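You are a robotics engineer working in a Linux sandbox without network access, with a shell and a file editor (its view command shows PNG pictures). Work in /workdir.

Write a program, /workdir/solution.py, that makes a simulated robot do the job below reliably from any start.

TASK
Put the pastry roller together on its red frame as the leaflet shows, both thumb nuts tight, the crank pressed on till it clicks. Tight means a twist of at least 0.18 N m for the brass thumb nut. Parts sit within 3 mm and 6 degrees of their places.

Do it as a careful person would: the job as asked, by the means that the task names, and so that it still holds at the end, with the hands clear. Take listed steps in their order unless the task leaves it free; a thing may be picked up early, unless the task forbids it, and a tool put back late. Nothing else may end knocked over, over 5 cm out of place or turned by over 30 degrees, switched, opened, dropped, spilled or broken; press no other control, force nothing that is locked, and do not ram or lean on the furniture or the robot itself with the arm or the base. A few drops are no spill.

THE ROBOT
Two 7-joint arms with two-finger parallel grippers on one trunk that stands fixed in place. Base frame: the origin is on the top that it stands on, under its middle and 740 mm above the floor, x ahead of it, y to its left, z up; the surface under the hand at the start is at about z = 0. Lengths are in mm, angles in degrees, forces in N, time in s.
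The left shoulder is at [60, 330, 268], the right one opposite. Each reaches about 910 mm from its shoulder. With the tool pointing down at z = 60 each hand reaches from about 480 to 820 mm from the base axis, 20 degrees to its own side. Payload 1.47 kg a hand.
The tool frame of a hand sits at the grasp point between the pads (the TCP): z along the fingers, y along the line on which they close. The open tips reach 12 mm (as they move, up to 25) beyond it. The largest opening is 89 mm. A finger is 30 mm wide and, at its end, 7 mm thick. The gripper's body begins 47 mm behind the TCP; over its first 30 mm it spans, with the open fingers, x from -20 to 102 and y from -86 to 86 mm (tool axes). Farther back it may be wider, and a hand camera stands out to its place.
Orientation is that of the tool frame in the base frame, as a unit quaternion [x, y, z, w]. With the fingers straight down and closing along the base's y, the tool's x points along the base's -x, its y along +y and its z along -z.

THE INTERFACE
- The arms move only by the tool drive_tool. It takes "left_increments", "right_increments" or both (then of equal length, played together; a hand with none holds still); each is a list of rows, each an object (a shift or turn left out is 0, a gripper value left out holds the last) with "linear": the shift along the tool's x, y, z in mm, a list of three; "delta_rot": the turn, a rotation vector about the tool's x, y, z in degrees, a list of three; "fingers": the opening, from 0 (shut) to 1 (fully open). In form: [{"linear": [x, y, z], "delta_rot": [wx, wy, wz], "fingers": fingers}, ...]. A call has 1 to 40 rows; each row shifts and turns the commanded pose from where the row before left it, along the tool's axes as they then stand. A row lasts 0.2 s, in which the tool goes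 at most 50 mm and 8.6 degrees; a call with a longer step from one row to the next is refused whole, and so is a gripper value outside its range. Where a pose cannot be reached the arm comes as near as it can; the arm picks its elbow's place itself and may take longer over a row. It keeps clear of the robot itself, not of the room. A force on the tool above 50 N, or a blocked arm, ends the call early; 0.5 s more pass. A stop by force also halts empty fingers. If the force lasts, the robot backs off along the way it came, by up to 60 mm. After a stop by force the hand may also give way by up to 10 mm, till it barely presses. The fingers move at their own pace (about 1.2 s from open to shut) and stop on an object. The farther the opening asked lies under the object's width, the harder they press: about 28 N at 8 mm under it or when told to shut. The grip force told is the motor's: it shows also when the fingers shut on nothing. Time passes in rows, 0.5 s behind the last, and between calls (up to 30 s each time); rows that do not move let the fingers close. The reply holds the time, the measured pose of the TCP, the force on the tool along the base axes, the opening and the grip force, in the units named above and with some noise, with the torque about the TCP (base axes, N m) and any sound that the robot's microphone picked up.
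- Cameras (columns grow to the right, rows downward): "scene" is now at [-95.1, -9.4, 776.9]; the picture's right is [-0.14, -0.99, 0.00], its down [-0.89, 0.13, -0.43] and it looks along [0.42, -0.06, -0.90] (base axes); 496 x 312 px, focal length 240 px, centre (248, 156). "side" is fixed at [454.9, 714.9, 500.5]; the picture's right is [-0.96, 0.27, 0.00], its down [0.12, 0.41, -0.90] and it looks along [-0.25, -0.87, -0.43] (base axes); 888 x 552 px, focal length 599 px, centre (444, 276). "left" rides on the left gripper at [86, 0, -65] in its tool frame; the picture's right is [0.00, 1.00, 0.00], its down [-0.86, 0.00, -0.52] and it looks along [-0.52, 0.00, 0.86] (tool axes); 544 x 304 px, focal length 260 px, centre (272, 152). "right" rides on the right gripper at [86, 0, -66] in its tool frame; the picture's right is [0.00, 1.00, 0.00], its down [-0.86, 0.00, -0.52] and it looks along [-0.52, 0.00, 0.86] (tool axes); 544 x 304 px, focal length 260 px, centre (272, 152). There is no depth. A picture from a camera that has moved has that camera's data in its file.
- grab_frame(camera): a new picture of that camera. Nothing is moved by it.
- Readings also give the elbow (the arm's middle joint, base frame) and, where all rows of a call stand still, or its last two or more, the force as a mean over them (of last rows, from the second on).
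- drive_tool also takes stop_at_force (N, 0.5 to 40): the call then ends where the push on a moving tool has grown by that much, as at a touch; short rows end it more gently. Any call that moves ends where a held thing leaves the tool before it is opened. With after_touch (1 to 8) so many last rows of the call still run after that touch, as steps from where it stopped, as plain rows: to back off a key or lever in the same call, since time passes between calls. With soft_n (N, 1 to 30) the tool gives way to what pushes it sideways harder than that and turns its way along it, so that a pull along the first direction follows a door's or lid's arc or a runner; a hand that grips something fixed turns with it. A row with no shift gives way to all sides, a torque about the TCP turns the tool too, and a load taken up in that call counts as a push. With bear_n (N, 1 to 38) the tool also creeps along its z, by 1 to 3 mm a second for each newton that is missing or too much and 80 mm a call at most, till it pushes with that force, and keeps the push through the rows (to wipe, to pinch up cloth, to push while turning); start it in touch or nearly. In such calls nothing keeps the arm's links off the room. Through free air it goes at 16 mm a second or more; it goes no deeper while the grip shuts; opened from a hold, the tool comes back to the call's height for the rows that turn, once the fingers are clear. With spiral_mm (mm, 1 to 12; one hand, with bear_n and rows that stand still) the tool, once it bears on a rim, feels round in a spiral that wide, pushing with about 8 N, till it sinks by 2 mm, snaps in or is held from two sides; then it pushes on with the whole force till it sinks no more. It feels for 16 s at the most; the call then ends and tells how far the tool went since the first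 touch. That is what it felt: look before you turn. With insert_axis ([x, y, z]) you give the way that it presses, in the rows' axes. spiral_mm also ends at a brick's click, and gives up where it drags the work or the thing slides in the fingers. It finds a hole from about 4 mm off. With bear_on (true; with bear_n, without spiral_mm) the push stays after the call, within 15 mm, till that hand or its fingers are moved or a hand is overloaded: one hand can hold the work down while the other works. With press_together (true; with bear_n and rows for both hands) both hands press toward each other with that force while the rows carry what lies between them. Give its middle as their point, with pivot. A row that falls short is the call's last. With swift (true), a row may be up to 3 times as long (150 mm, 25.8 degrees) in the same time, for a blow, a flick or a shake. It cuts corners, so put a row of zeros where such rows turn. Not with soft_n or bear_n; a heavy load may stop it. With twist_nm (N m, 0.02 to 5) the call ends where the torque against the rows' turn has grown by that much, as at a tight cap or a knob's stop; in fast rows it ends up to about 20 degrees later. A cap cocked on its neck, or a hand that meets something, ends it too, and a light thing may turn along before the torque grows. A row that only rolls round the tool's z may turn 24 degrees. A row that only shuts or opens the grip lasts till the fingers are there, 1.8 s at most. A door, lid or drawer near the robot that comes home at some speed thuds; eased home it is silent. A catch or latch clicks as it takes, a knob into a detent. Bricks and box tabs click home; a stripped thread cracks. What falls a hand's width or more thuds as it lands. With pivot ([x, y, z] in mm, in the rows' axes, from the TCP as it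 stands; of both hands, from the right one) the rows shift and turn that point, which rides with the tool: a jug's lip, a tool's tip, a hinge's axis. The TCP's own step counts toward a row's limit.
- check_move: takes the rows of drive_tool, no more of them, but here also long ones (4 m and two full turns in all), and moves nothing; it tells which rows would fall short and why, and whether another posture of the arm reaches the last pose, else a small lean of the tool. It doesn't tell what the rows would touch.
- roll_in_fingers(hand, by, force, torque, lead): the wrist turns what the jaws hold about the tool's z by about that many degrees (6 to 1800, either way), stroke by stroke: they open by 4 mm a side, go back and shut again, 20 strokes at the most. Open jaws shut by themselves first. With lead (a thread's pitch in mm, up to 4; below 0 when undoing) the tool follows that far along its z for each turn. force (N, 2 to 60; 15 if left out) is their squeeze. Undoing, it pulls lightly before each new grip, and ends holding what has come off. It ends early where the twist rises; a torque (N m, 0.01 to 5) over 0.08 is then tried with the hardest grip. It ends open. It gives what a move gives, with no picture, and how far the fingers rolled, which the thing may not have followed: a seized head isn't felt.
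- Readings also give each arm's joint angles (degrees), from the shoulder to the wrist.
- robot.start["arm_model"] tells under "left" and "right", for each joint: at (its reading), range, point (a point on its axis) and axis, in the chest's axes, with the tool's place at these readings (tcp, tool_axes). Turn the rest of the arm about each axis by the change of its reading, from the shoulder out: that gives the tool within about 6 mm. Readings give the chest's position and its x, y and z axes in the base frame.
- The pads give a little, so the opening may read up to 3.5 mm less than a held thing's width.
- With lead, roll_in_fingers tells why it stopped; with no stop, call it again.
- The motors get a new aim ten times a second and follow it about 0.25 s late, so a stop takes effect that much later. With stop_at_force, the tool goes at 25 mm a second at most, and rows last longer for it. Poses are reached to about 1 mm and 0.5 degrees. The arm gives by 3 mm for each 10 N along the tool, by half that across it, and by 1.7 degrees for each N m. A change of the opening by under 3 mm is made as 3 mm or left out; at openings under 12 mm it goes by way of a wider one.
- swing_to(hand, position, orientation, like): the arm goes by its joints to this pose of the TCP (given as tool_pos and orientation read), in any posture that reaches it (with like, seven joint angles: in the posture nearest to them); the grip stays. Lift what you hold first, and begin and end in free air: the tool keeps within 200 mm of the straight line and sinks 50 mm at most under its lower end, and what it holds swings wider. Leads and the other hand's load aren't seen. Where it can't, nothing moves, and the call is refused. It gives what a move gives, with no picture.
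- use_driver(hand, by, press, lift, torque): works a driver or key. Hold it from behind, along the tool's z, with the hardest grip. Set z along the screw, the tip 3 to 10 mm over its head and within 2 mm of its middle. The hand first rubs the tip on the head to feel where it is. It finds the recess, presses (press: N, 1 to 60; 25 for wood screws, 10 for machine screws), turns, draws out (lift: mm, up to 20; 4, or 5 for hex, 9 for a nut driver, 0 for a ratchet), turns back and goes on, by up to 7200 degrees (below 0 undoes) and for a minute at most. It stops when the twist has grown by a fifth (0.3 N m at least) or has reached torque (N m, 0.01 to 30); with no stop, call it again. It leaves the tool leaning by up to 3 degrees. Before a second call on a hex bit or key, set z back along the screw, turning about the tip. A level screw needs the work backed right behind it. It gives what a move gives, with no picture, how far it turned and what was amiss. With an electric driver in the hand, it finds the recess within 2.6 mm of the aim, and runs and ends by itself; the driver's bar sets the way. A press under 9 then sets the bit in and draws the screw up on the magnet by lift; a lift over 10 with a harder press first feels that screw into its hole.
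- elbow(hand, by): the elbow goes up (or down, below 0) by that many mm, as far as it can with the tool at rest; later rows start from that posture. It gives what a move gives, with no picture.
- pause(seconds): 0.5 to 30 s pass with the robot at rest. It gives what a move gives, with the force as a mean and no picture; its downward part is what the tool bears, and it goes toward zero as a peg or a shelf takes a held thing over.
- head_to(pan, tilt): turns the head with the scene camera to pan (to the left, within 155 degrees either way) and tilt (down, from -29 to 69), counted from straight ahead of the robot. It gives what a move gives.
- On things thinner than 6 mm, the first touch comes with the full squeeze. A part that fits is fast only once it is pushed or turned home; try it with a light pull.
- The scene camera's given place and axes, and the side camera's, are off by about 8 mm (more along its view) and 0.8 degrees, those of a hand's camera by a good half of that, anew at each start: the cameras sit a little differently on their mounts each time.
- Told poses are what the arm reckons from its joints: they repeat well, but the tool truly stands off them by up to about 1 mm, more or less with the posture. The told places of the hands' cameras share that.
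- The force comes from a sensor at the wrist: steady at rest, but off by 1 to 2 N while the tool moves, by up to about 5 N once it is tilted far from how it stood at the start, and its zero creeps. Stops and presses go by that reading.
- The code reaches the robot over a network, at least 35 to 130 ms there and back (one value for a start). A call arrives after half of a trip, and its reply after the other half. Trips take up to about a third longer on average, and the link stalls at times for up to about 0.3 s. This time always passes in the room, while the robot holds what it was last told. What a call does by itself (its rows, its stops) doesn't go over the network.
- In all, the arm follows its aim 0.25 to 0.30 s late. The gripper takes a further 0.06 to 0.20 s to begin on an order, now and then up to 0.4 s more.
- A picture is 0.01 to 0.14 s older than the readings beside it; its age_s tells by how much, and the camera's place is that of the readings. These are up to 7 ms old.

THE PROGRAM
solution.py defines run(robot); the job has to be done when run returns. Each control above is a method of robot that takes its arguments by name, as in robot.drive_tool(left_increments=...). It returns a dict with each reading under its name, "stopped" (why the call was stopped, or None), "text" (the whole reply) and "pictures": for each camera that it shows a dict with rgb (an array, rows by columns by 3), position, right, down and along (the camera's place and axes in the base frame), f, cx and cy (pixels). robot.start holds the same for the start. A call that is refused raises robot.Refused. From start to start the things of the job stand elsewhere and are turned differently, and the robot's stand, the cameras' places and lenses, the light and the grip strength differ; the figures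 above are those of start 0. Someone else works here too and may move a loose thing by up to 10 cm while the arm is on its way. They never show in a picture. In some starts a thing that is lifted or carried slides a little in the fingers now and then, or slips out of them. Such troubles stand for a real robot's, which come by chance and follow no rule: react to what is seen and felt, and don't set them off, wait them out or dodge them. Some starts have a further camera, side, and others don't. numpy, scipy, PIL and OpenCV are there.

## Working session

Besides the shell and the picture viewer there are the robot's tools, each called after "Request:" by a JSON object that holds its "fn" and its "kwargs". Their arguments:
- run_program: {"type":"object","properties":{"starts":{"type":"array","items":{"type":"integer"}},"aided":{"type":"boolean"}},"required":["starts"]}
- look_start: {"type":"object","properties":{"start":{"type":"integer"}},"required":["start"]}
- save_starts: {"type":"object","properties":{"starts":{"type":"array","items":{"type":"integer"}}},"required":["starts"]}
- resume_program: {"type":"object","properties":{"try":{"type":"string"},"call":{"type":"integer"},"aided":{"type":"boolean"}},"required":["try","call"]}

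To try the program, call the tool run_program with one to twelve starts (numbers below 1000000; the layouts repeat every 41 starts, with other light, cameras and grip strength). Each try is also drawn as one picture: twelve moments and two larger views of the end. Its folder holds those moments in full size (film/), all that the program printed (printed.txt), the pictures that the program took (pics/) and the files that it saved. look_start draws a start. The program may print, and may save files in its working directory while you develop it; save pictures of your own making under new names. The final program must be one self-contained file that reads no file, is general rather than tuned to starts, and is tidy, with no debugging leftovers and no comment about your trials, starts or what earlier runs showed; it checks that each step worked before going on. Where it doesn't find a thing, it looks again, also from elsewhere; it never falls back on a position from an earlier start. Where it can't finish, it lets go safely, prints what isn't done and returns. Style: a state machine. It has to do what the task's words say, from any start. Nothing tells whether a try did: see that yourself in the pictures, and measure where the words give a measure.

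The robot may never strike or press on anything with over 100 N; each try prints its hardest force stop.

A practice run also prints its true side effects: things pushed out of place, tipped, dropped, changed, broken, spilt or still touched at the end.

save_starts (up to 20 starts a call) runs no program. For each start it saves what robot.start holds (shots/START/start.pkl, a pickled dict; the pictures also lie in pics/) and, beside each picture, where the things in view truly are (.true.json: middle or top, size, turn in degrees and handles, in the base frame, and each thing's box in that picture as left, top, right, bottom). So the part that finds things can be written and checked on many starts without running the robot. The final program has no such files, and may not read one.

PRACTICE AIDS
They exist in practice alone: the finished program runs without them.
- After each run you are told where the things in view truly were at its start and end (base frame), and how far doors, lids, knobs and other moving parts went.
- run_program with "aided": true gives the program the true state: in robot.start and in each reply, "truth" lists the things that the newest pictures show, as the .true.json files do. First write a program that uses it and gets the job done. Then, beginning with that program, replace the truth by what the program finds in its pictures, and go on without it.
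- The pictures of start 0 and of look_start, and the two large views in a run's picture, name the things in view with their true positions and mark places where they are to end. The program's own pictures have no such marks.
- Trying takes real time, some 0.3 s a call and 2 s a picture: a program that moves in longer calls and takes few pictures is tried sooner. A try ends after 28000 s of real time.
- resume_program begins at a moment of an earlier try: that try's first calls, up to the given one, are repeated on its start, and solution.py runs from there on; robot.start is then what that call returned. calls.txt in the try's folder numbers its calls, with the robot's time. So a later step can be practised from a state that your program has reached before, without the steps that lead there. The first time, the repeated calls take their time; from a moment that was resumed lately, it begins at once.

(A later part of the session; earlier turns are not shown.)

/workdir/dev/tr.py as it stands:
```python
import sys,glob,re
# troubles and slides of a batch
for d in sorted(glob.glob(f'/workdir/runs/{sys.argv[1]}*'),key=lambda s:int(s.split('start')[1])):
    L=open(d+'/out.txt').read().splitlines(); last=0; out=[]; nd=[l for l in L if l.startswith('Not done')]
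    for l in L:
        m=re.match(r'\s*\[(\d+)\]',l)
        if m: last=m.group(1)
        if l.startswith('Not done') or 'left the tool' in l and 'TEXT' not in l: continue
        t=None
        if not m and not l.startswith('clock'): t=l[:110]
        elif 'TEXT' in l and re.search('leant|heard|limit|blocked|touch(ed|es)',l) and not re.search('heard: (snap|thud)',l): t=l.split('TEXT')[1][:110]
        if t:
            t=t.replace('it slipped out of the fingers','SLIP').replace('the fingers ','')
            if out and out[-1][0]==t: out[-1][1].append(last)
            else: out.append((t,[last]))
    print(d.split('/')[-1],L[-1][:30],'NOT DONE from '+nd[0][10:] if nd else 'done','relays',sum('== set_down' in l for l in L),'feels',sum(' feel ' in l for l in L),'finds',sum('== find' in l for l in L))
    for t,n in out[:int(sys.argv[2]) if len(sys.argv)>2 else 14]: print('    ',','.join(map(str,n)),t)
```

Request:
{"fn": "run_program", "kwargs": {"starts": [56,57,58,61,62,64,65,66,67,69,70,72], "aided": true}}

```text
start 56: the program ran to its end; ended at 1188 s after 589 calls; force stops 0; side effects: none; picture: runs/040_start56/film.png
truly, at the start (base frame, mm): bearing block middle [307.0, 120.0, 15.0], turned 121.0 degrees; bearing block middle [150.0, -63.0, 15.0], turned 55.0 degrees; roller spacer middle [208.0, 71.0, 5.0], turned 104.0 degrees; bearing block middle [113.0, 98.0, 15.0], turned -22.0 degrees; bearing block middle [484.0, 288.0, 15.0], turned -163.0 degrees; roller spacer middle [342.0, 182.0, 5.0], turned 36.0 degrees; wooden drive roller middle [373.0, -200.0, 18.0], turned -89.0 degrees; white top roller middle [372.0, -293.0, 18.0], turned -104.0 degrees; roller bridge middle [454.0, 162.0, 12.0], turned -96.0 degrees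; feed chute middle [108.0, -184.0, 9.0], turned 19.0 degrees; brass thumb nut middle [473.0, -32.0, 9.0], turned -67.0 degrees; brass thumb nut middle [139.0, 260.0, 9.0], turned 91.0 degrees; roller crank middle [344.0, -391.0, 10.0], turned 5.0 degrees; pastry roller leaflet middle [616.0, -92.0, 133.0], turned -92.0 degrees; pink tiffin tier middle [325.0, -560.0, 15.0], turned 0.0 degrees; blue tiffin lid middle [325.0, -688.0, 14.0], turned 0.0 degrees
truly, at the end (base frame, mm): bearing block middle [340.0, 11.0, 70.0], turned 90.0 degrees; bearing block middle [341.0, -130.0, 70.0], turned 90.0 degrees; roller spacer middle [340.0, 10.0, 89.0], turned 91.0 degrees; bearing block middle [340.0, -130.0, 109.0], turned -90.0 degrees; bearing block middle [341.0, 10.0, 109.0], turned -90.0 degrees; roller spacer middle [341.0, -130.0, 89.0], turned -90.0 degrees; wooden drive roller middle [341.0, -68.0, 79.0], turned -180.0 degrees; white top roller middle [341.0, -60.0, 118.0], turned 0.0 degrees; roller bridge middle [340.0, -60.0, 136.0], turned 90.0 degrees; feed chute middle [284.0, -60.0, 102.0], turned 90.0 degrees; brass thumb nut middle [320.0, 10.0, 157.0], turned 43.0 degrees; brass thumb nut middle [360.0, -130.0, 157.0], turned -160.0 degrees; roller crank middle [339.0, -177.0, 54.0], turned -180.0 degrees; blue tiffin lid middle [325.0, -688.0, 14.0], turned 0.0 degrees; stamp spring middle [390.0, 612.0, 11.0], turned -90.0 degrees; stamp spring middle [390.0, 540.0, 11.0], turned -90.0 degrees
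[586] t=1181 == withdraw (crank)
  [587] travel right [ 300. -700.  330.] 207
clock 1188.1 real 2361 cpu 136

start 57: the program ran to its end; ended at 1146 s after 543 calls; force stops 1, the hardest at 50 N; side effects: none; picture: runs/040_start57/film.png
truly, at the start (base frame, mm): bearing block middle [325.0, 241.0, 15.0], turned 5.0 degrees; bearing block middle [274.0, 177.0, 15.0], turned -108.0 degrees; roller spacer middle [463.0, 20.0, 5.0], turned -108.0 degrees; bearing block middle [133.0, 228.0, 15.0], turned 100.0 degrees; bearing block middle [208.0, -47.0, 15.0], turned -23.0 degrees; roller spacer middle [141.0, 182.0, 5.0], turned 108.0 degrees; wooden drive roller middle [360.0, -215.0, 18.0], turned -74.0 degrees; white top roller middle [348.0, -310.0, 18.0], turned -87.0 degrees; roller bridge middle [409.0, 108.0, 12.0], turned -178.0 degrees; feed chute middle [189.0, -337.0, 9.0], turned 75.0 degrees; brass thumb nut middle [431.0, 308.0, 9.0], turned -69.0 degrees; brass thumb nut middle [395.0, 227.0, 9.0], turned -76.0 degrees; roller crank middle [397.0, -392.0, 10.0], turned -5.0 degrees; pink tiffin tier middle [325.0, -560.0, 15.0], turned 0.0 degrees; pastry roller leaflet middle [618.0, -42.0, 133.0], turned -90.0 degrees
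truly, at the end (base frame, mm): bearing block middle [340.0, 10.0, 109.0], turned -90.0 degrees; bearing block middle [340.0, -130.0, 70.0], turned 90.0 degrees; roller spacer middle [340.0, 10.0, 89.0], turned -90.0 degrees; bearing block middle [340.0, -130.0, 109.0], turned 90.0 degrees; bearing block middle [341.0, 10.0, 70.0], turned -90.0 degrees; roller spacer middle [340.0, -130.0, 89.0], turned -91.0 degrees; wooden drive roller middle [341.0, -68.0, 79.0], turned 180.0 degrees; white top roller middle [340.0, -60.0, 118.0], turned 0.0 degrees; roller bridge middle [340.0, -60.0, 136.0], turned -90.0 degrees; feed chute middle [284.0, -60.0, 102.0], turned 90.0 degrees; brass thumb nut middle [320.0, 10.0, 157.0], turned -39.0 degrees; brass thumb nut middle [360.0, -130.0, 157.0], turned -121.0 degrees; roller crank middle [339.0, -177.0, 54.0], turned 180.0 degrees; blue tiffin lid middle [325.0, -688.0, 14.0], turned 0.0 degrees; green stamp button middle [450.0, 612.0, 10.0], turned -90.0 degrees; pink tiffin tier middle [325.0, -560.0, 15.0], turned 0.0 degrees
[540] t=1140 == withdraw (crank)
  [541] travel right [ 300. -700.  330.] 207
clock 1145.9 real 2219 cpu 106

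start 58: the program ran to its end; ended at 1070 s after 512 calls; force stops 0; side effects: none; picture: runs/040_start58/film.png
truly, at the start (base frame, mm): bearing block middle [156.0, -95.0, 15.0], turned 77.0 degrees; bearing block middle [210.0, 23.0, 15.0], turned 141.0 degrees; roller spacer middle [444.0, -81.0, 5.0], turned -41.0 degrees; bearing block middle [229.0, 265.0, 15.0], turned 72.0 degrees; bearing block middle [546.0, 226.0, 15.0], turned 21.0 degrees; roller spacer middle [436.0, -1.0, 5.0], turned 13.0 degrees; wooden drive roller middle [390.0, -220.0, 18.0], turned -90.0 degrees; white top roller middle [393.0, -290.0, 18.0], turned -87.0 degrees; roller bridge middle [377.0, 159.0, 12.0], turned 165.0 degrees; feed chute middle [197.0, -210.0, 9.0], turned -175.0 degrees; brass thumb nut middle [447.0, 267.0, 9.0], turned -108.0 degrees; brass thumb nut middle [213.0, 156.0, 9.0], turned 145.0 degrees; roller crank middle [246.0, -372.0, 10.0], turned 37.0 degrees; pastry roller leaflet middle [600.0, -78.0, 133.0], turned -91.0 degrees; pink tiffin tier middle [325.0, -560.0, 15.0], turned 0.0 degrees; blue tiffin lid middle [325.0, -688.0, 14.0], turned 0.0 degrees
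truly, at the end (base frame, mm): bearing block middle [340.0, 11.0, 109.0], turned 90.0 degrees; bearing block middle [340.0, 11.0, 70.0], turned 90.0 degrees; roller spacer middle [340.0, 10.0, 89.0], turned -90.0 degrees; bearing block middle [340.0, -130.0, 109.0], turned -90.0 degrees; bearing block middle [341.0, -130.0, 70.0], turned 90.0 degrees; roller spacer middle [340.0, -130.0, 89.0], turned 90.0 degrees; wooden drive roller middle [341.0, -67.0, 80.0], turned -180.0 degrees; white top roller middle [341.0, -59.0, 118.0], turned 0.0 degrees; roller bridge middle [340.0, -60.0, 136.0], turned -90.0 degrees; feed chute middle [283.0, -60.0, 102.0], turned -90.0 degrees; brass thumb nut middle [320.0, 10.0, 157.0], turned 148.0 degrees; brass thumb nut middle [360.0, -130.0, 157.0], turned 76.0 degrees; roller crank middle [343.0, -176.0, 54.0], turned 0.0 degrees; blue tiffin lid middle [325.0, -688.0, 14.0], turned 0.0 degrees; green stamp plunger middle [280.0, 710.0, 34.0], turned -78.0 degrees; orange stamp plunger middle [360.0, 710.0, 34.0], turned -70.0 degrees
[509] t=1064 == withdraw (crank)
  [510] travel right [ 300. -700.  330.] 207
clock 1069.9 real 2135 cpu 99

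start 61: the program ran to its end; ended at 1092 s after 535 calls; force stops 0; side effects: none; picture: runs/040_start61/film.png
truly, at the start (base frame, mm): bearing block middle [179.0, -124.0, 15.0], turned 2.0 degrees; bearing block middle [117.0, -96.0, 15.0], turned 86.0 degrees; roller spacer middle [413.0, 18.0, 5.0], turned 66.0 degrees; bearing block middle [293.0, 201.0, 15.0], turned -70.0 degrees; bearing block middle [383.0, -73.0, 15.0], turned 56.0 degrees; roller spacer middle [103.0, 156.0, 5.0], turned -85.0 degrees; wooden drive roller middle [318.0, -203.0, 18.0], turned -88.0 degrees; white top roller middle [279.0, -282.0, 18.0], turned -90.0 degrees; roller bridge middle [407.0, 233.0, 12.0], turned -94.0 degrees; feed chute middle [232.0, -376.0, 9.0], turned 82.0 degrees; brass thumb nut middle [310.0, 134.0, 9.0], turned 142.0 degrees; brass thumb nut middle [323.0, 272.0, 9.0], turned 110.0 degrees; roller crank middle [365.0, -368.0, 10.0], turned 18.0 degrees; pastry roller leaflet middle [569.0, -43.0, 133.0], turned -90.0 degrees; pink tiffin tier middle [275.0, -560.0, 15.0], turned 0.0 degrees
truly, at the end (base frame, mm): bearing block middle [291.0, -130.0, 109.0], turned -90.0 degrees; bearing block middle [290.0, 10.0, 109.0], turned -90.0 degrees; roller spacer middle [291.0, 10.0, 89.0], turned 90.0 degrees; bearing block middle [291.0, -130.0, 70.0], turned -90.0 degrees; bearing block middle [290.0, 10.0, 70.0], turned -90.0 degrees; roller spacer middle [291.0, -130.0, 89.0], turned -90.0 degrees; wooden drive roller middle [291.0, -68.0, 79.0], turned -180.0 degrees; white top roller middle [290.0, -60.0, 118.0], turned 0.0 degrees; roller bridge middle [290.0, -60.0, 136.0], turned 90.0 degrees; feed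 chute middle [234.0, -60.0, 102.0], turned 90.0 degrees; brass thumb nut middle [270.0, 10.0, 157.0], turned 129.0 degrees; brass thumb nut middle [310.0, -130.0, 157.0], turned 65.0 degrees; roller crank middle [289.0, -176.0, 54.0], turned -180.0 degrees; blue tiffin lid middle [275.0, -688.0, 14.0], turned 0.0 degrees; tiffin carrier leaflet middle [519.0, -820.0, 133.0], turned -90.0 degrees; stamp spring middle [340.0, 468.0, 11.0], turned -90.0 degrees
[532] t=1085 == withdraw (crank)
  [533] travel right [ 300. -700.  330.] 207
clock 1091.8 real 2220 cpu 109

start 62: the program ran to its end; ended at 1114 s after 530 calls; force stops 0; side effects: none; picture: runs/040_start62/film.png
truly, at the start (base frame, mm): bearing block middle [192.0, -15.0, 15.0], turned 3.0 degrees; bearing block middle [438.0, -61.0, 15.0], turned 99.0 degrees; roller spacer middle [321.0, 289.0, 5.0], turned 65.0 degrees; bearing block middle [170.0, -110.0, 15.0], turned -35.0 degrees; bearing block middle [218.0, 152.0, 15.0], turned -160.0 degrees; roller spacer middle [179.0, 292.0, 5.0], turned 31.0 degrees; wooden drive roller middle [364.0, -203.0, 18.0], turned -84.0 degrees; white top roller middle [383.0, -289.0, 18.0], turned -103.0 degrees; roller bridge middle [461.0, 145.0, 12.0], turned 87.0 degrees; feed chute middle [31.0, -192.0, 9.0], turned 144.0 degrees; brass thumb nut middle [259.0, 78.0, 9.0], turned 86.0 degrees; brass thumb nut middle [84.0, 99.0, 9.0], turned 42.0 degrees; roller crank middle [379.0, -383.0, 10.0], turned -18.0 degrees; pink tiffin tier middle [325.0, -560.0, 15.0], turned 0.0 degrees; blue tiffin lid middle [325.0, -688.0, 14.0], turned 0.0 degrees; green tiffin tier middle [145.0, -560.0, 15.0], turned 0.0 degrees
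truly, at the end (base frame, mm): bearing block middle [340.0, -130.0, 70.0], turned -90.0 degrees; bearing block middle [340.0, 11.0, 70.0], turned 90.0 degrees; roller spacer middle [341.0, 10.0, 89.0], turned 90.0 degrees; bearing block middle [341.0, 10.0, 109.0], turned 90.0 degrees; bearing block middle [340.0, -130.0, 109.0], turned 89.0 degrees; roller spacer middle [340.0, -130.0, 89.0], turned 90.0 degrees; wooden drive roller middle [340.0, -68.0, 79.0], turned 180.0 degrees; white top roller middle [340.0, -60.0, 118.0], turned -1.0 degrees; roller bridge middle [340.0, -61.0, 136.0], turned 90.0 degrees; feed chute middle [284.0, -60.0, 102.0], turned 90.0 degrees; brass thumb nut middle [320.0, 10.0, 157.0], turned 138.0 degrees; brass thumb nut middle [360.0, -130.0, 157.0], turned 13.0 degrees; roller crank middle [337.0, -176.0, 54.0], turned 180.0 degrees; blue tiffin lid middle [325.0, -688.0, 14.0], turned 0.0 degrees; stamp spring middle [390.0, 612.0, 11.0], turned -90.0 degrees; stamp spring middle [390.0, 540.0, 11.0], turned -90.0 degrees
[527] t=1106 == withdraw (crank)
  [528] travel right [ 300. -700.  330.] 207
clock 1113.8 real 2285 cpu 114

start 64: the program ran to its end; ended at 1082 s after 500 calls; force stops 0; side effects: none; picture: runs/040_start64/film.png
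truly, at the start (base frame, mm): bearing block middle [163.0, 42.0, 15.0], turned -146.0 degrees; bearing block middle [495.0, 251.0, 15.0], turned 162.0 degrees; roller spacer middle [425.0, -121.0, 5.0], turned 161.0 degrees; bearing block middle [235.0, 112.0, 15.0], turned -62.0 degrees; bearing block middle [157.0, 125.0, 15.0], turned -94.0 degrees; roller spacer middle [175.0, 249.0, 5.0], turned -109.0 degrees; wooden drive roller middle [326.0, -200.0, 18.0], turned -83.0 degrees; white top roller middle [323.0, -275.0, 18.0], turned -88.0 degrees; roller bridge middle [399.0, 156.0, 12.0], turned -89.0 degrees; feed chute middle [123.0, -133.0, 9.0], turned 107.0 degrees; brass thumb nut middle [398.0, -15.0, 9.0], turned 152.0 degrees; brass thumb nut middle [267.0, 252.0, 9.0], turned -48.0 degrees; roller crank middle [379.0, -349.0, 10.0], turned -11.0 degrees; pastry roller leaflet middle [567.0, -49.0, 133.0], turned -93.0 degrees; pink tiffin tier middle [275.0, -560.0, 15.0], turned 0.0 degrees
truly, at the end (base frame, mm): bearing block middle [289.0, 10.0, 70.0], turned -90.0 degrees; bearing block middle [289.0, 10.0, 109.0], turned -90.0 degrees; roller spacer middle [290.0, 10.0, 89.0], turned -90.0 degrees; bearing block middle [290.0, -131.0, 70.0], turned -90.0 degrees; bearing block middle [290.0, -131.0, 109.0], turned 90.0 degrees; roller spacer middle [290.0, -131.0, 89.0], turned 90.0 degrees; wooden drive roller middle [290.0, -68.0, 80.0], turned -180.0 degrees; white top roller middle [289.0, -60.0, 118.0], turned 0.0 degrees; roller bridge middle [290.0, -60.0, 136.0], turned 90.0 degrees; feed chute middle [235.0, -60.0, 102.0], turned 90.0 degrees; brass thumb nut middle [270.0, 10.0, 157.0], turned -129.0 degrees; brass thumb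 nut middle [310.0, -130.0, 157.0], turned 158.0 degrees; roller crank middle [298.0, -176.0, 55.0], turned 0.0 degrees; stamp spring middle [340.0, 612.0, 11.0], turned -90.0 degrees; blue tiffin lid middle [275.0, -688.0, 14.0], turned 0.0 degrees; stamp spring middle [340.0, 540.0, 11.0], turned -90.0 degrees
[497] t=1075 == withdraw (crank)
  [498] travel right [ 300. -700.  330.] 207
clock 1081.9 real 2148 cpu 96

start 65: the program ran to its end; ended at 1059 s after 830 calls; force stops 0; side effects: none; picture: runs/040_start65/film.png
truly, at the start (base frame, mm): bearing block middle [409.0, 333.0, 15.0], turned -103.0 degrees; bearing block middle [381.0, 41.0, 15.0], turned 162.0 degrees; roller spacer middle [416.0, -82.0, 5.0], turned -38.0 degrees; bearing block middle [148.0, 205.0, 15.0], turned -124.0 degrees; bearing block middle [205.0, 300.0, 15.0], turned -163.0 degrees; roller spacer middle [241.0, 219.0, 5.0], turned 31.0 degrees; wooden drive roller middle [320.0, -151.0, 18.0], turned -92.0 degrees; white top roller middle [340.0, -236.0, 18.0], turned -93.0 degrees; roller bridge middle [409.0, 222.0, 12.0], turned -83.0 degrees; feed chute middle [118.0, 16.0, 9.0], turned 111.0 degrees; brass thumb nut middle [326.0, 152.0, 9.0], turned -136.0 degrees; brass thumb nut middle [429.0, 6.0, 9.0], turned -168.0 degrees; roller crank middle [324.0, -309.0, 10.0], turned 13.0 degrees; pastry roller leaflet middle [569.0, -10.0, 133.0], turned -90.0 degrees; yellow stamp shell middle [310.0, 420.0, 17.0], turned -90.0 degrees; green stamp shell middle [390.0, 420.0, 17.0], turned -100.0 degrees
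truly, at the end (base frame, mm): bearing block middle [289.0, 60.0, 70.0], turned -90.0 degrees; bearing block middle [283.0, 217.0, 7.0], turned -10.0 degrees; roller spacer middle [290.0, 60.0, 90.0], turned -90.0 degrees; bearing block middle [290.0, -81.0, 70.0], turned -90.0 degrees; bearing block middle [291.0, 60.0, 109.0], turned 90.0 degrees; roller spacer middle [290.0, -81.0, 90.0], turned -90.0 degrees; wooden drive roller middle [290.0, -20.0, 80.0], turned -180.0 degrees; white top roller middle [340.0, -236.0, 18.0], turned -93.0 degrees; roller bridge middle [409.0, 222.0, 12.0], turned -83.0 degrees; feed chute middle [118.0, 16.0, 9.0], turned 111.0 degrees; brass thumb nut middle [326.0, 152.0, 9.0], turned -136.0 degrees; brass thumb nut middle [429.0, 6.0, 9.0], turned -168.0 degrees; roller crank middle [324.0, -309.0, 10.0], turned 13.0 degrees; stamp spring middle [340.0, 590.0, 11.0], turned -90.0 degrees; stamp spring middle [340.0, 662.0, 11.0], turned -90.0 degrees; orange stamp button middle [400.0, 590.0, 10.0], turned -90.0 degrees
Not done: chute
Not done: crank
clock 1059.2 real 2241 cpu 160

start 66: the program ran to its end; ended at 1340 s after 672 calls; force stops 0; side effects: none; picture: runs/040_start66/film.png
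truly, at the start (base frame, mm): bearing block middle [179.0, -107.0, 15.0], turned -178.0 degrees; bearing block middle [313.0, 185.0, 15.0], turned -85.0 degrees; roller spacer middle [230.0, 145.0, 5.0], turned 30.0 degrees; bearing block middle [408.0, 92.0, 15.0], turned -129.0 degrees; bearing block middle [266.0, 283.0, 15.0], turned 68.0 degrees; roller spacer middle [162.0, 80.0, 5.0], turned -126.0 degrees; wooden drive roller middle [275.0, -183.0, 18.0], turned -94.0 degrees; white top roller middle [287.0, -251.0, 18.0], turned -95.0 degrees; roller bridge middle [456.0, 251.0, 12.0], turned -20.0 degrees; feed chute middle [91.0, -134.0, 9.0], turned -178.0 degrees; brass thumb nut middle [137.0, -2.0, 9.0], turned -114.0 degrees; brass thumb nut middle [130.0, 169.0, 9.0], turned -12.0 degrees; roller crank middle [404.0, -327.0, 10.0], turned -12.0 degrees; pastry roller leaflet middle [554.0, -56.0, 133.0], turned -89.0 degrees; pink tiffin tier middle [275.0, -510.0, 15.0], turned 0.0 degrees; blue tiffin lid middle [275.0, -638.0, 14.0], turned 0.0 degrees
truly, at the end (base frame, mm): bearing block middle [291.0, -80.0, 70.0], turned -90.0 degrees; bearing block middle [290.0, 60.0, 70.0], turned -90.0 degrees; roller spacer middle [290.0, -80.0, 89.0], turned -90.0 degrees; bearing block middle [291.0, -80.0, 109.0], turned -90.0 degrees; bearing block middle [291.0, 60.0, 109.0], turned 90.0 degrees; roller spacer middle [290.0, 60.0, 89.0], turned 90.0 degrees; wooden drive roller middle [291.0, -18.0, 79.0], turned -180.0 degrees; white top roller middle [290.0, -10.0, 118.0], turned 0.0 degrees; roller bridge middle [290.0, -10.0, 136.0], turned -90.0 degrees; feed chute middle [235.0, -10.0, 102.0], turned -90.0 degrees; brass thumb nut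 middle [310.0, -80.0, 157.0], turned 142.0 degrees; brass thumb nut middle [270.0, 60.0, 157.0], turned -96.0 degrees; roller crank middle [287.0, -126.0, 54.0], turned 180.0 degrees; stamp spring middle [340.0, 590.0, 11.0], turned -90.0 degrees; orange stamp button middle [400.0, 590.0, 10.0], turned -90.0 degrees; stamp spring middle [340.0, 518.0, 11.0], turned -90.0 degrees
[669] t=1333 == withdraw (crank)
  [670] travel right [ 300. -700.  330.] 207
clock 1339.9 real 2562 cpu 134

start 67: the program ran to its end; ended at 1416 s after 751 calls; force stops 0; side effects: none; picture: runs/040_start67/film.png
truly, at the start (base frame, mm): bearing block middle [164.0, -250.0, 15.0], turned 75.0 degrees; bearing block middle [352.0, -16.0, 15.0], turned -147.0 degrees; roller spacer middle [455.0, -56.0, 5.0], turned -156.0 degrees; bearing block middle [227.0, -319.0, 15.0], turned 37.0 degrees; bearing block middle [114.0, -41.0, 15.0], turned 161.0 degrees; roller spacer middle [214.0, -73.0, 5.0], turned -89.0 degrees; wooden drive roller middle [393.0, -403.0, 18.0], turned -70.0 degrees; white top roller middle [308.0, -495.0, 18.0], turned -91.0 degrees; roller bridge middle [577.0, 30.0, 12.0], turned -22.0 degrees; feed chute middle [120.0, -473.0, 9.0], turned -170.0 degrees; brass thumb nut middle [412.0, -223.0, 9.0], turned -150.0 degrees; brass thumb nut middle [445.0, -167.0, 9.0], turned -98.0 degrees; roller crank middle [391.0, -585.0, 10.0], turned -30.0 degrees; green stamp shell middle [440.0, 170.0, 17.0], turned -100.0 degrees; yellow stamp shell middle [360.0, 170.0, 17.0], turned -90.0 degrees; pastry roller leaflet middle [613.0, -264.0, 133.0], turned -89.0 degrees
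truly, at the end (base frame, mm): bearing block middle [341.0, -330.0, 70.0], turned 90.0 degrees; bearing block middle [340.0, -190.0, 70.0], turned -90.0 degrees; roller spacer middle [340.0, -190.0, 89.0], turned -90.0 degrees; bearing block middle [340.0, -330.0, 109.0], turned 90.0 degrees; bearing block middle [340.0, -190.0, 109.0], turned 90.0 degrees; roller spacer middle [340.0, -330.0, 89.0], turned -90.0 degrees; wooden drive roller middle [340.0, -267.0, 79.0], turned -180.0 degrees; white top roller middle [341.0, -260.0, 118.0], turned 0.0 degrees; roller bridge middle [340.0, -260.0, 136.0], turned 90.0 degrees; feed chute middle [285.0, -260.0, 102.0], turned -90.0 degrees; brass thumb nut middle [360.0, -330.0, 157.0], turned 143.0 degrees; brass thumb nut middle [320.0, -190.0, 157.0], turned 149.0 degrees; roller crank middle [339.0, -376.0, 54.0], turned -180.0 degrees; stamp spring middle [390.0, 412.0, 11.0], turned -90.0 degrees; pink tiffin tier middle [325.0, -760.0, 15.0], turned 0.0 degrees; stamp spring middle [390.0, 340.0, 11.0], turned -90.0 degrees
[749] t=1413 == withdraw (crank)
  [750] travel right [ 300. -700.  330.] 207
clock 1416.5 real 2838 cpu 246

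start 69: the program ran to its end; ended at 1553 s after 673 calls; force stops 0; side effects: none; picture: runs/040_start69/film.png
truly, at the start (base frame, mm): bearing block middle [445.0, -162.0, 15.0], turned -14.0 degrees; bearing block middle [296.0, 98.0, 15.0], turned 20.0 degrees; roller spacer middle [436.0, -19.0, 5.0], turned -36.0 degrees; bearing block middle [450.0, -244.0, 15.0], turned 103.0 degrees; bearing block middle [171.0, -104.0, 15.0], turned 2.0 degrees; roller spacer middle [222.0, -182.0, 5.0], turned -148.0 degrees; wooden drive roller middle [304.0, -296.0, 18.0], turned -91.0 degrees; white top roller middle [357.0, -378.0, 18.0], turned -87.0 degrees; roller bridge middle [441.0, 112.0, 12.0], turned -93.0 degrees; feed chute middle [182.0, -440.0, 9.0], turned -41.0 degrees; brass thumb nut middle [293.0, 177.0, 9.0], turned 127.0 degrees; brass thumb nut middle [261.0, 11.0, 9.0], turned 162.0 degrees; roller crank middle [406.0, -496.0, 10.0], turned -14.0 degrees; pastry roller leaflet middle [619.0, -160.0, 133.0], turned -90.0 degrees; pink tiffin tier middle [325.0, -660.0, 15.0], turned 0.0 degrees; green stamp shell middle [440.0, 270.0, 17.0], turned -100.0 degrees
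truly, at the end (base frame, mm): bearing block middle [341.0, -90.0, 70.0], turned -90.0 degrees; bearing block middle [341.0, -90.0, 109.0], turned -90.0 degrees; roller spacer middle [340.0, -90.0, 89.0], turned -90.0 degrees; bearing block middle [341.0, -230.0, 70.0], turned 90.0 degrees; bearing block middle [340.0, -230.0, 109.0], turned 90.0 degrees; roller spacer middle [340.0, -230.0, 89.0], turned 90.0 degrees; wooden drive roller middle [341.0, -167.0, 79.0], turned -180.0 degrees; white top roller middle [341.0, -160.0, 118.0], turned 0.0 degrees; roller bridge middle [341.0, -160.0, 136.0], turned 90.0 degrees; feed chute middle [284.0, -161.0, 102.0], turned 90.0 degrees; brass thumb nut middle [360.0, -230.0, 157.0], turned 17.0 degrees; brass thumb nut middle [320.0, -90.0, 157.0], turned 96.0 degrees; roller crank middle [338.0, -276.0, 54.0], turned 180.0 degrees; pink tiffin tier middle [325.0, -660.0, 15.0], turned 0.0 degrees; stamp spring middle [390.0, 512.0, 11.0], turned -90.0 degrees; stamp spring middle [390.0, 440.0, 11.0], turned -90.0 degrees
[670] t=1549 == withdraw (crank)
  [671] travel right [ 300. -700.  330.] 207
clock 1553.4 real 2852 cpu 325

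start 70: the program ran to its end; ended at 1357 s after 646 calls; force stops 0; side effects: none; picture: runs/040_start70/film.png
truly, at the start (base frame, mm): bearing block middle [359.0, -94.0, 15.0], turned 12.0 degrees; bearing block middle [199.0, -53.0, 15.0], turned 105.0 degrees; roller spacer middle [197.0, -148.0, 5.0], turned 144.0 degrees; bearing block middle [460.0, -231.0, 15.0], turned -153.0 degrees; bearing block middle [346.0, -149.0, 15.0], turned -83.0 degrees; roller spacer middle [262.0, -116.0, 5.0], turned 51.0 degrees; wooden drive roller middle [259.0, -411.0, 18.0], turned -84.0 degrees; white top roller middle [393.0, -479.0, 18.0], turned -85.0 degrees; roller bridge middle [429.0, -25.0, 12.0], turned -87.0 degrees; feed chute middle [83.0, -511.0, 9.0], turned 84.0 degrees; brass thumb nut middle [221.0, -219.0, 9.0], turned 72.0 degrees; brass thumb nut middle [238.0, 15.0, 9.0], turned -129.0 degrees; roller crank middle [386.0, -590.0, 10.0], turned 15.0 degrees; orange stamp shell middle [280.0, 170.0, 17.0], turned -82.0 degrees; yellow stamp shell middle [360.0, 170.0, 17.0], turned -90.0 degrees; green stamp shell middle [440.0, 170.0, 17.0], turned -100.0 degrees
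truly, at the end (base frame, mm): bearing block middle [340.0, -330.0, 70.0], turned -90.0 degrees; bearing block middle [341.0, -190.0, 109.0], turned 90.0 degrees; roller spacer middle [340.0, -330.0, 89.0], turned 90.0 degrees; bearing block middle [340.0, -190.0, 70.0], turned -90.0 degrees; bearing block middle [340.0, -330.0, 109.0], turned 90.0 degrees; roller spacer middle [340.0, -190.0, 89.0], turned -90.0 degrees; wooden drive roller middle [341.0, -268.0, 79.0], turned -180.0 degrees; white top roller middle [340.0, -260.0, 118.0], turned 0.0 degrees; roller bridge middle [340.0, -260.0, 136.0], turned -90.0 degrees; feed chute middle [284.0, -261.0, 102.0], turned -90.0 degrees; brass thumb nut middle [360.0, -330.0, 157.0], turned -166.0 degrees; brass thumb nut middle [320.0, -190.0, 157.0], turned -148.0 degrees; roller crank middle [339.0, -376.0, 54.0], turned 180.0 degrees; stamp spring middle [390.0, 412.0, 11.0], turned -90.0 degrees; pink tiffin tier middle [325.0, -760.0, 15.0], turned 0.0 degrees; stamp spring middle [390.0, 340.0, 11.0], turned -90.0 degrees
[644] t=1354 == withdraw (crank)
  [645] travel right [ 300. -700.  330.] 207
clock 1357.4 real 2647 cpu 146

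start 72: the program ran to its end; ended at 1127 s after 529 calls; force stops 0; side effects: none; picture: runs/040_start72/film.png
truly, at the start (base frame, mm): bearing block middle [415.0, 6.0, 15.0], turned 146.0 degrees; bearing block middle [202.0, 311.0, 15.0], turned 143.0 degrees; roller spacer middle [369.0, 136.0, 5.0], turned -14.0 degrees; bearing block middle [473.0, 260.0, 15.0], turned 19.0 degrees; bearing block middle [226.0, 220.0, 15.0], turned -175.0 degrees; roller spacer middle [297.0, 187.0, 5.0], turned -79.0 degrees; wooden drive roller middle [340.0, -182.0, 18.0], turned -88.0 degrees; white top roller middle [335.0, -250.0, 18.0], turned -96.0 degrees; roller bridge middle [391.0, 272.0, 12.0], turned -94.0 degrees; feed chute middle [131.0, -16.0, 9.0], turned 125.0 degrees; brass thumb nut middle [308.0, 371.0, 9.0], turned -1.0 degrees; brass thumb nut middle [137.0, 228.0, 9.0], turned 173.0 degrees; roller crank middle [203.0, -334.0, 10.0], turned 15.0 degrees; pastry roller leaflet middle [570.0, -14.0, 133.0], turned -88.0 degrees
truly, at the end (base frame, mm): bearing block middle [290.0, 60.0, 70.0], turned 90.0 degrees; bearing block middle [289.0, -80.0, 109.0], turned 90.0 degrees; roller spacer middle [290.0, 60.0, 89.0], turned 90.0 degrees; bearing block middle [290.0, -80.0, 70.0], turned -90.0 degrees; bearing block middle [290.0, 61.0, 109.0], turned -90.0 degrees; roller spacer middle [290.0, -80.0, 89.0], turned 90.0 degrees; wooden drive roller middle [290.0, -18.0, 79.0], turned -180.0 degrees; white top roller middle [290.0, -10.0, 118.0], turned 0.0 degrees; roller bridge middle [290.0, -10.0, 136.0], turned 90.0 degrees; feed chute middle [234.0, -11.0, 102.0], turned -90.0 degrees; brass thumb nut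 middle [270.0, 60.0, 157.0], turned -103.0 degrees; brass thumb nut middle [310.0, -80.0, 157.0], turned -174.0 degrees; roller crank middle [289.0, -126.0, 54.0], turned -180.0 degrees; stamp spring middle [340.0, 590.0, 11.0], turned -90.0 degrees; stamp spring middle [340.0, 662.0, 11.0], turned -90.0 degrees; orange stamp button middle [400.0, 590.0, 10.0], turned -90.0 degrees
[526] t=1121 == withdraw (crank)
  [527] travel right [ 300. -700.  330.] 207
clock 1126.8 real 2422 cpu 103
```

```bash
cd /workdir; python3 dev/tr.py 040 20; cat dev/seg.sh; grep -n "==" runs/040_start65/out.txt | sed -n 30,140p
```

```text
040_start56 clock 1188.1 real 2361 cpu 136 done relays 3 feels 2 finds 4
     375,400,438 right thumb nut: SLIP
040_start57 clock 1145.9 real 2219 cpu 106 done relays 3 feels 2 finds 1
     97  stopped in row 8 (right hand): the force on the tool passed its limit at 50 N (the readings are from after th
040_start58 clock 1069.9 real 2135 cpu 99 done relays 2 feels 3 finds 0
040_start61 clock 1091.8 real 2220 cpu 109 done relays 3 feels 2 finds 0
040_start62 clock 1113.8 real 2285 cpu 114 done relays 2 feels 1 finds 1
     334 bridge: SLIP
040_start64 clock 1081.9 real 2148 cpu 96 done relays 1 feels 3 finds 1
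040_start65 clock 1059.2 real 2241 cpu 160 NOT DONE from upper right bearing block relays 21 feels 1 finds 3
     114 lower right bearing block: SLIP
     800,825 upper right bearing block: SLIP
040_start66 clock 1339.9 real 2562 cpu 134 done relays 5 feels 3 finds 3
     60 lower left bearing block: SLIP
     424 left thumb nut: SLIP
     509 right thumb nut: SLIP
040_start67 clock 1416.5 real 2838 cpu 246 done relays 5 feels 4 finds 5
     243 upper left bearing block: the left arm: a pose is out of reach
     298 upper right bearing block: the right arm: a pose is out of reach
     338 upper right bearing block: no hand can get at it
     354 upper right bearing block: the right arm: a pose is out of reach
     393 upper right bearing block: no hand can get at it
040_start69 clock 1553.4 real 2852 cpu 325 done relays 0 feels 2 finds 10
     428,453,478,503,556,566 chute: no hand can get at it
040_start70 clock 1357.4 real 2647 cpu 146 done relays 3 feels 11 finds 5
     362 bridge: it does not go on
     416 left thumb nut: SLIP
     569 chute: SLIP
040_start72 clock 1126.8 real 2422 cpu 103 done relays 3 feels 4 finds 0
#!/bin/bash
# seg.sh RUN from to [exclude]
awk -v a=$2 -v b=$3 '{ if (match($0,/\[[0-9]+\]/)) { n=substr($0,RSTART+1,RLENGTH-2)+0 } if (n>=a && n<=b) print }' /workdir/runs/$1/out.txt | grep -v "${4:-zzzz}" | sed 's/; the commanded pose.*//; s/stopped in row/row/; s/the force on the tool changed by as much as was asked/touch/; s/  */ /g' | cut -c1-${5:-150}
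169:[179] t=300 == inspect (lower right bearing block)
171:[180] t=300 == choose (wooden roller)
175:[183] t=305 == approach (wooden roller)
179:[188] t=311 == grasp (wooden roller)
183:[194] t=316 == offer (wooden roller)
190:[202] t=328 == lower (wooden roller)
193:[204] t=333 == centre (wooden roller)
199:[212] t=344 == withdraw_from_part (wooden roller)
200:[214] t=347 == inspect (wooden roller)
202:[215] t=347 == choose (left spacer)
205:[218] t=353 == approach (left spacer)
209:[223] t=359 == grasp (left spacer)
213:[229] t=364 == offer (left spacer)
220:[236] t=373 == lower (left spacer)
224:[241] t=383 == withdraw_from_part (left spacer)
225:[243] t=386 == inspect (left spacer)
227:[244] t=386 == choose (right spacer)
231:[251] t=402 == approach (right spacer)
235:[256] t=408 == grasp (right spacer)
239:[262] t=413 == offer (right spacer)
246:[270] t=425 == lower (right spacer)
250:[275] t=435 == withdraw_from_part (right spacer)
251:[277] t=437 == inspect (right spacer)
253:[278] t=437 == choose (upper left bearing block)
257:[283] t=449 == approach (upper left bearing block)
261:[288] t=455 == grasp (upper left bearing block)
265:[294] t=461 == set_down (upper left bearing block)
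272:[305] t=478 == choose (upper left bearing block)
276:[309] t=484 == approach (upper left bearing block)
280:[314] t=490 == grasp (upper left bearing block)
284:[320] t=495 == offer (upper left bearing block)
291:[327] t=504 == lower (upper left bearing block)
295:[332] t=514 == withdraw_from_part (upper left bearing block)
296:[334] t=517 == inspect (upper left bearing block)
298:[335] t=517 == choose (upper right bearing block)
301:[340] t=530 == approach (upper right bearing block)
305:[345] t=536 == grasp (upper right bearing block)
309:[351] t=540 == set_down (upper right bearing block)
314:[359] t=553 == choose (upper right bearing block)
326:[371] t=571 == approach (upper right bearing block)
330:[376] t=577 == grasp (upper right bearing block)
334:[382] t=582 == set_down (upper right bearing block)
340:[391] t=596 == choose (upper right bearing block)
351:[399] t=600 == approach (upper right bearing block)
355:[404] t=606 == grasp (upper right bearing block)
359:[410] t=611 == set_down (upper right bearing block)
364:[418] t=622 == choose (upper right bearing block)
375:[426] t=626 == approach (upper right bearing block)
379:[431] t=632 == grasp (upper right bearing block)
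383:[437] t=637 == set_down (upper right bearing block)
388:[445] t=649 == choose (upper right bearing block)
399:[453] t=652 == approach (upper right bearing block)
403:[458] t=658 == grasp (upper right bearing block)
407:[464] t=663 == set_down (upper right bearing block)
412:[472] t=675 == choose (upper right bearing block)
423:[480] t=678 == approach (upper right bearing block)
427:[485] t=684 == grasp (upper right bearing block)
431:[491] t=690 == set_down (upper right bearing block)
436:[499] t=702 == choose (upper right bearing block)
447:[507] t=705 == approach (upper right bearing block)
451:[512] t=711 == grasp (upper right bearing block)
455:[518] t=716 == set_down (upper right bearing block)
460:[526] t=728 == choose (upper right bearing block)
471:[534] t=731 == approach (upper right bearing block)
475:[539] t=737 == grasp (upper right bearing block)
479:[545] t=742 == set_down (upper right bearing block)
484:[553] t=754 == choose (upper right bearing block)
495:[561] t=758 == approach (upper right bearing block)
499:[566] t=763 == grasp (upper right bearing block)
503:[572] t=769 == set_down (upper right bearing block)
508:[580] t=781 == choose (upper right bearing block)
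519:[588] t=784 == approach (upper right bearing block)
523:[593] t=790 == grasp (upper right bearing block)
528:[599] t=796 == set_down (upper right bearing block)
533:[607] t=808 == choose (upper right bearing block)
544:[615] t=812 == approach (upper right bearing block)
548:[620] t=817 == grasp (upper right bearing block)
552:[626] t=823 == set_down (upper right bearing block)
557:[634] t=835 == choose (upper right bearing block)
568:[642] t=839 == approach (upper right bearing block)
572:[647] t=844 == grasp (upper right bearing block)
576:[653] t=850 == set_down (upper right bearing block)
581:[661] t=862 == choose (upper right bearing block)
592:[669] t=866 == approach (upper right bearing block)
596:[674] t=872 == grasp (upper right bearing block)
600:[680] t=877 == set_down (upper right bearing block)
605:[688] t=889 == choose (upper right bearing block)
616:[696] t=893 == approach (upper right bearing block)
620:[701] t=899 == grasp (upper right bearing block)
624:[707] t=904 == set_down (upper right bearing block)
629:[715] t=916 == choose (upper right bearing block)
640:[723] t=920 == approach (upper right bearing block)
644:[728] t=926 == grasp (upper right bearing block)
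648:[734] t=932 == set_down (upper right bearing block)
654:[741] t=943 == choose (upper right bearing block)
665:[749] t=947 == approach (upper right bearing block)
667:[751] t=948 == choose (upper right bearing block)
668:[751] t=948 == find (upper right bearing block)
677:[758] t=956 == choose (upper right bearing block)
686:[765] t=969 == approach (upper right bearing block)
690:[770] t=975 == grasp (upper right bearing block)
694:[776] t=980 == set_down (upper right bearing block)
699:[784] t=993 == choose (upper right bearing block)
702:[787] t=999 == approach (upper right bearing block)
706:[792] t=1005 == grasp (upper right bearing block)
710:[798] t=1010 == set_down (upper right bearing block)
715:[800] t=1013 == recover (upper right bearing block)
717:[802] t=1015 == recover (upper right bearing block)
718:[803] t=1018 == choose (upper right bearing block)
719:[803] t=1018 == find (upper right bearing block)
726:[810] t=1026 == choose (upper right bearing block)
```

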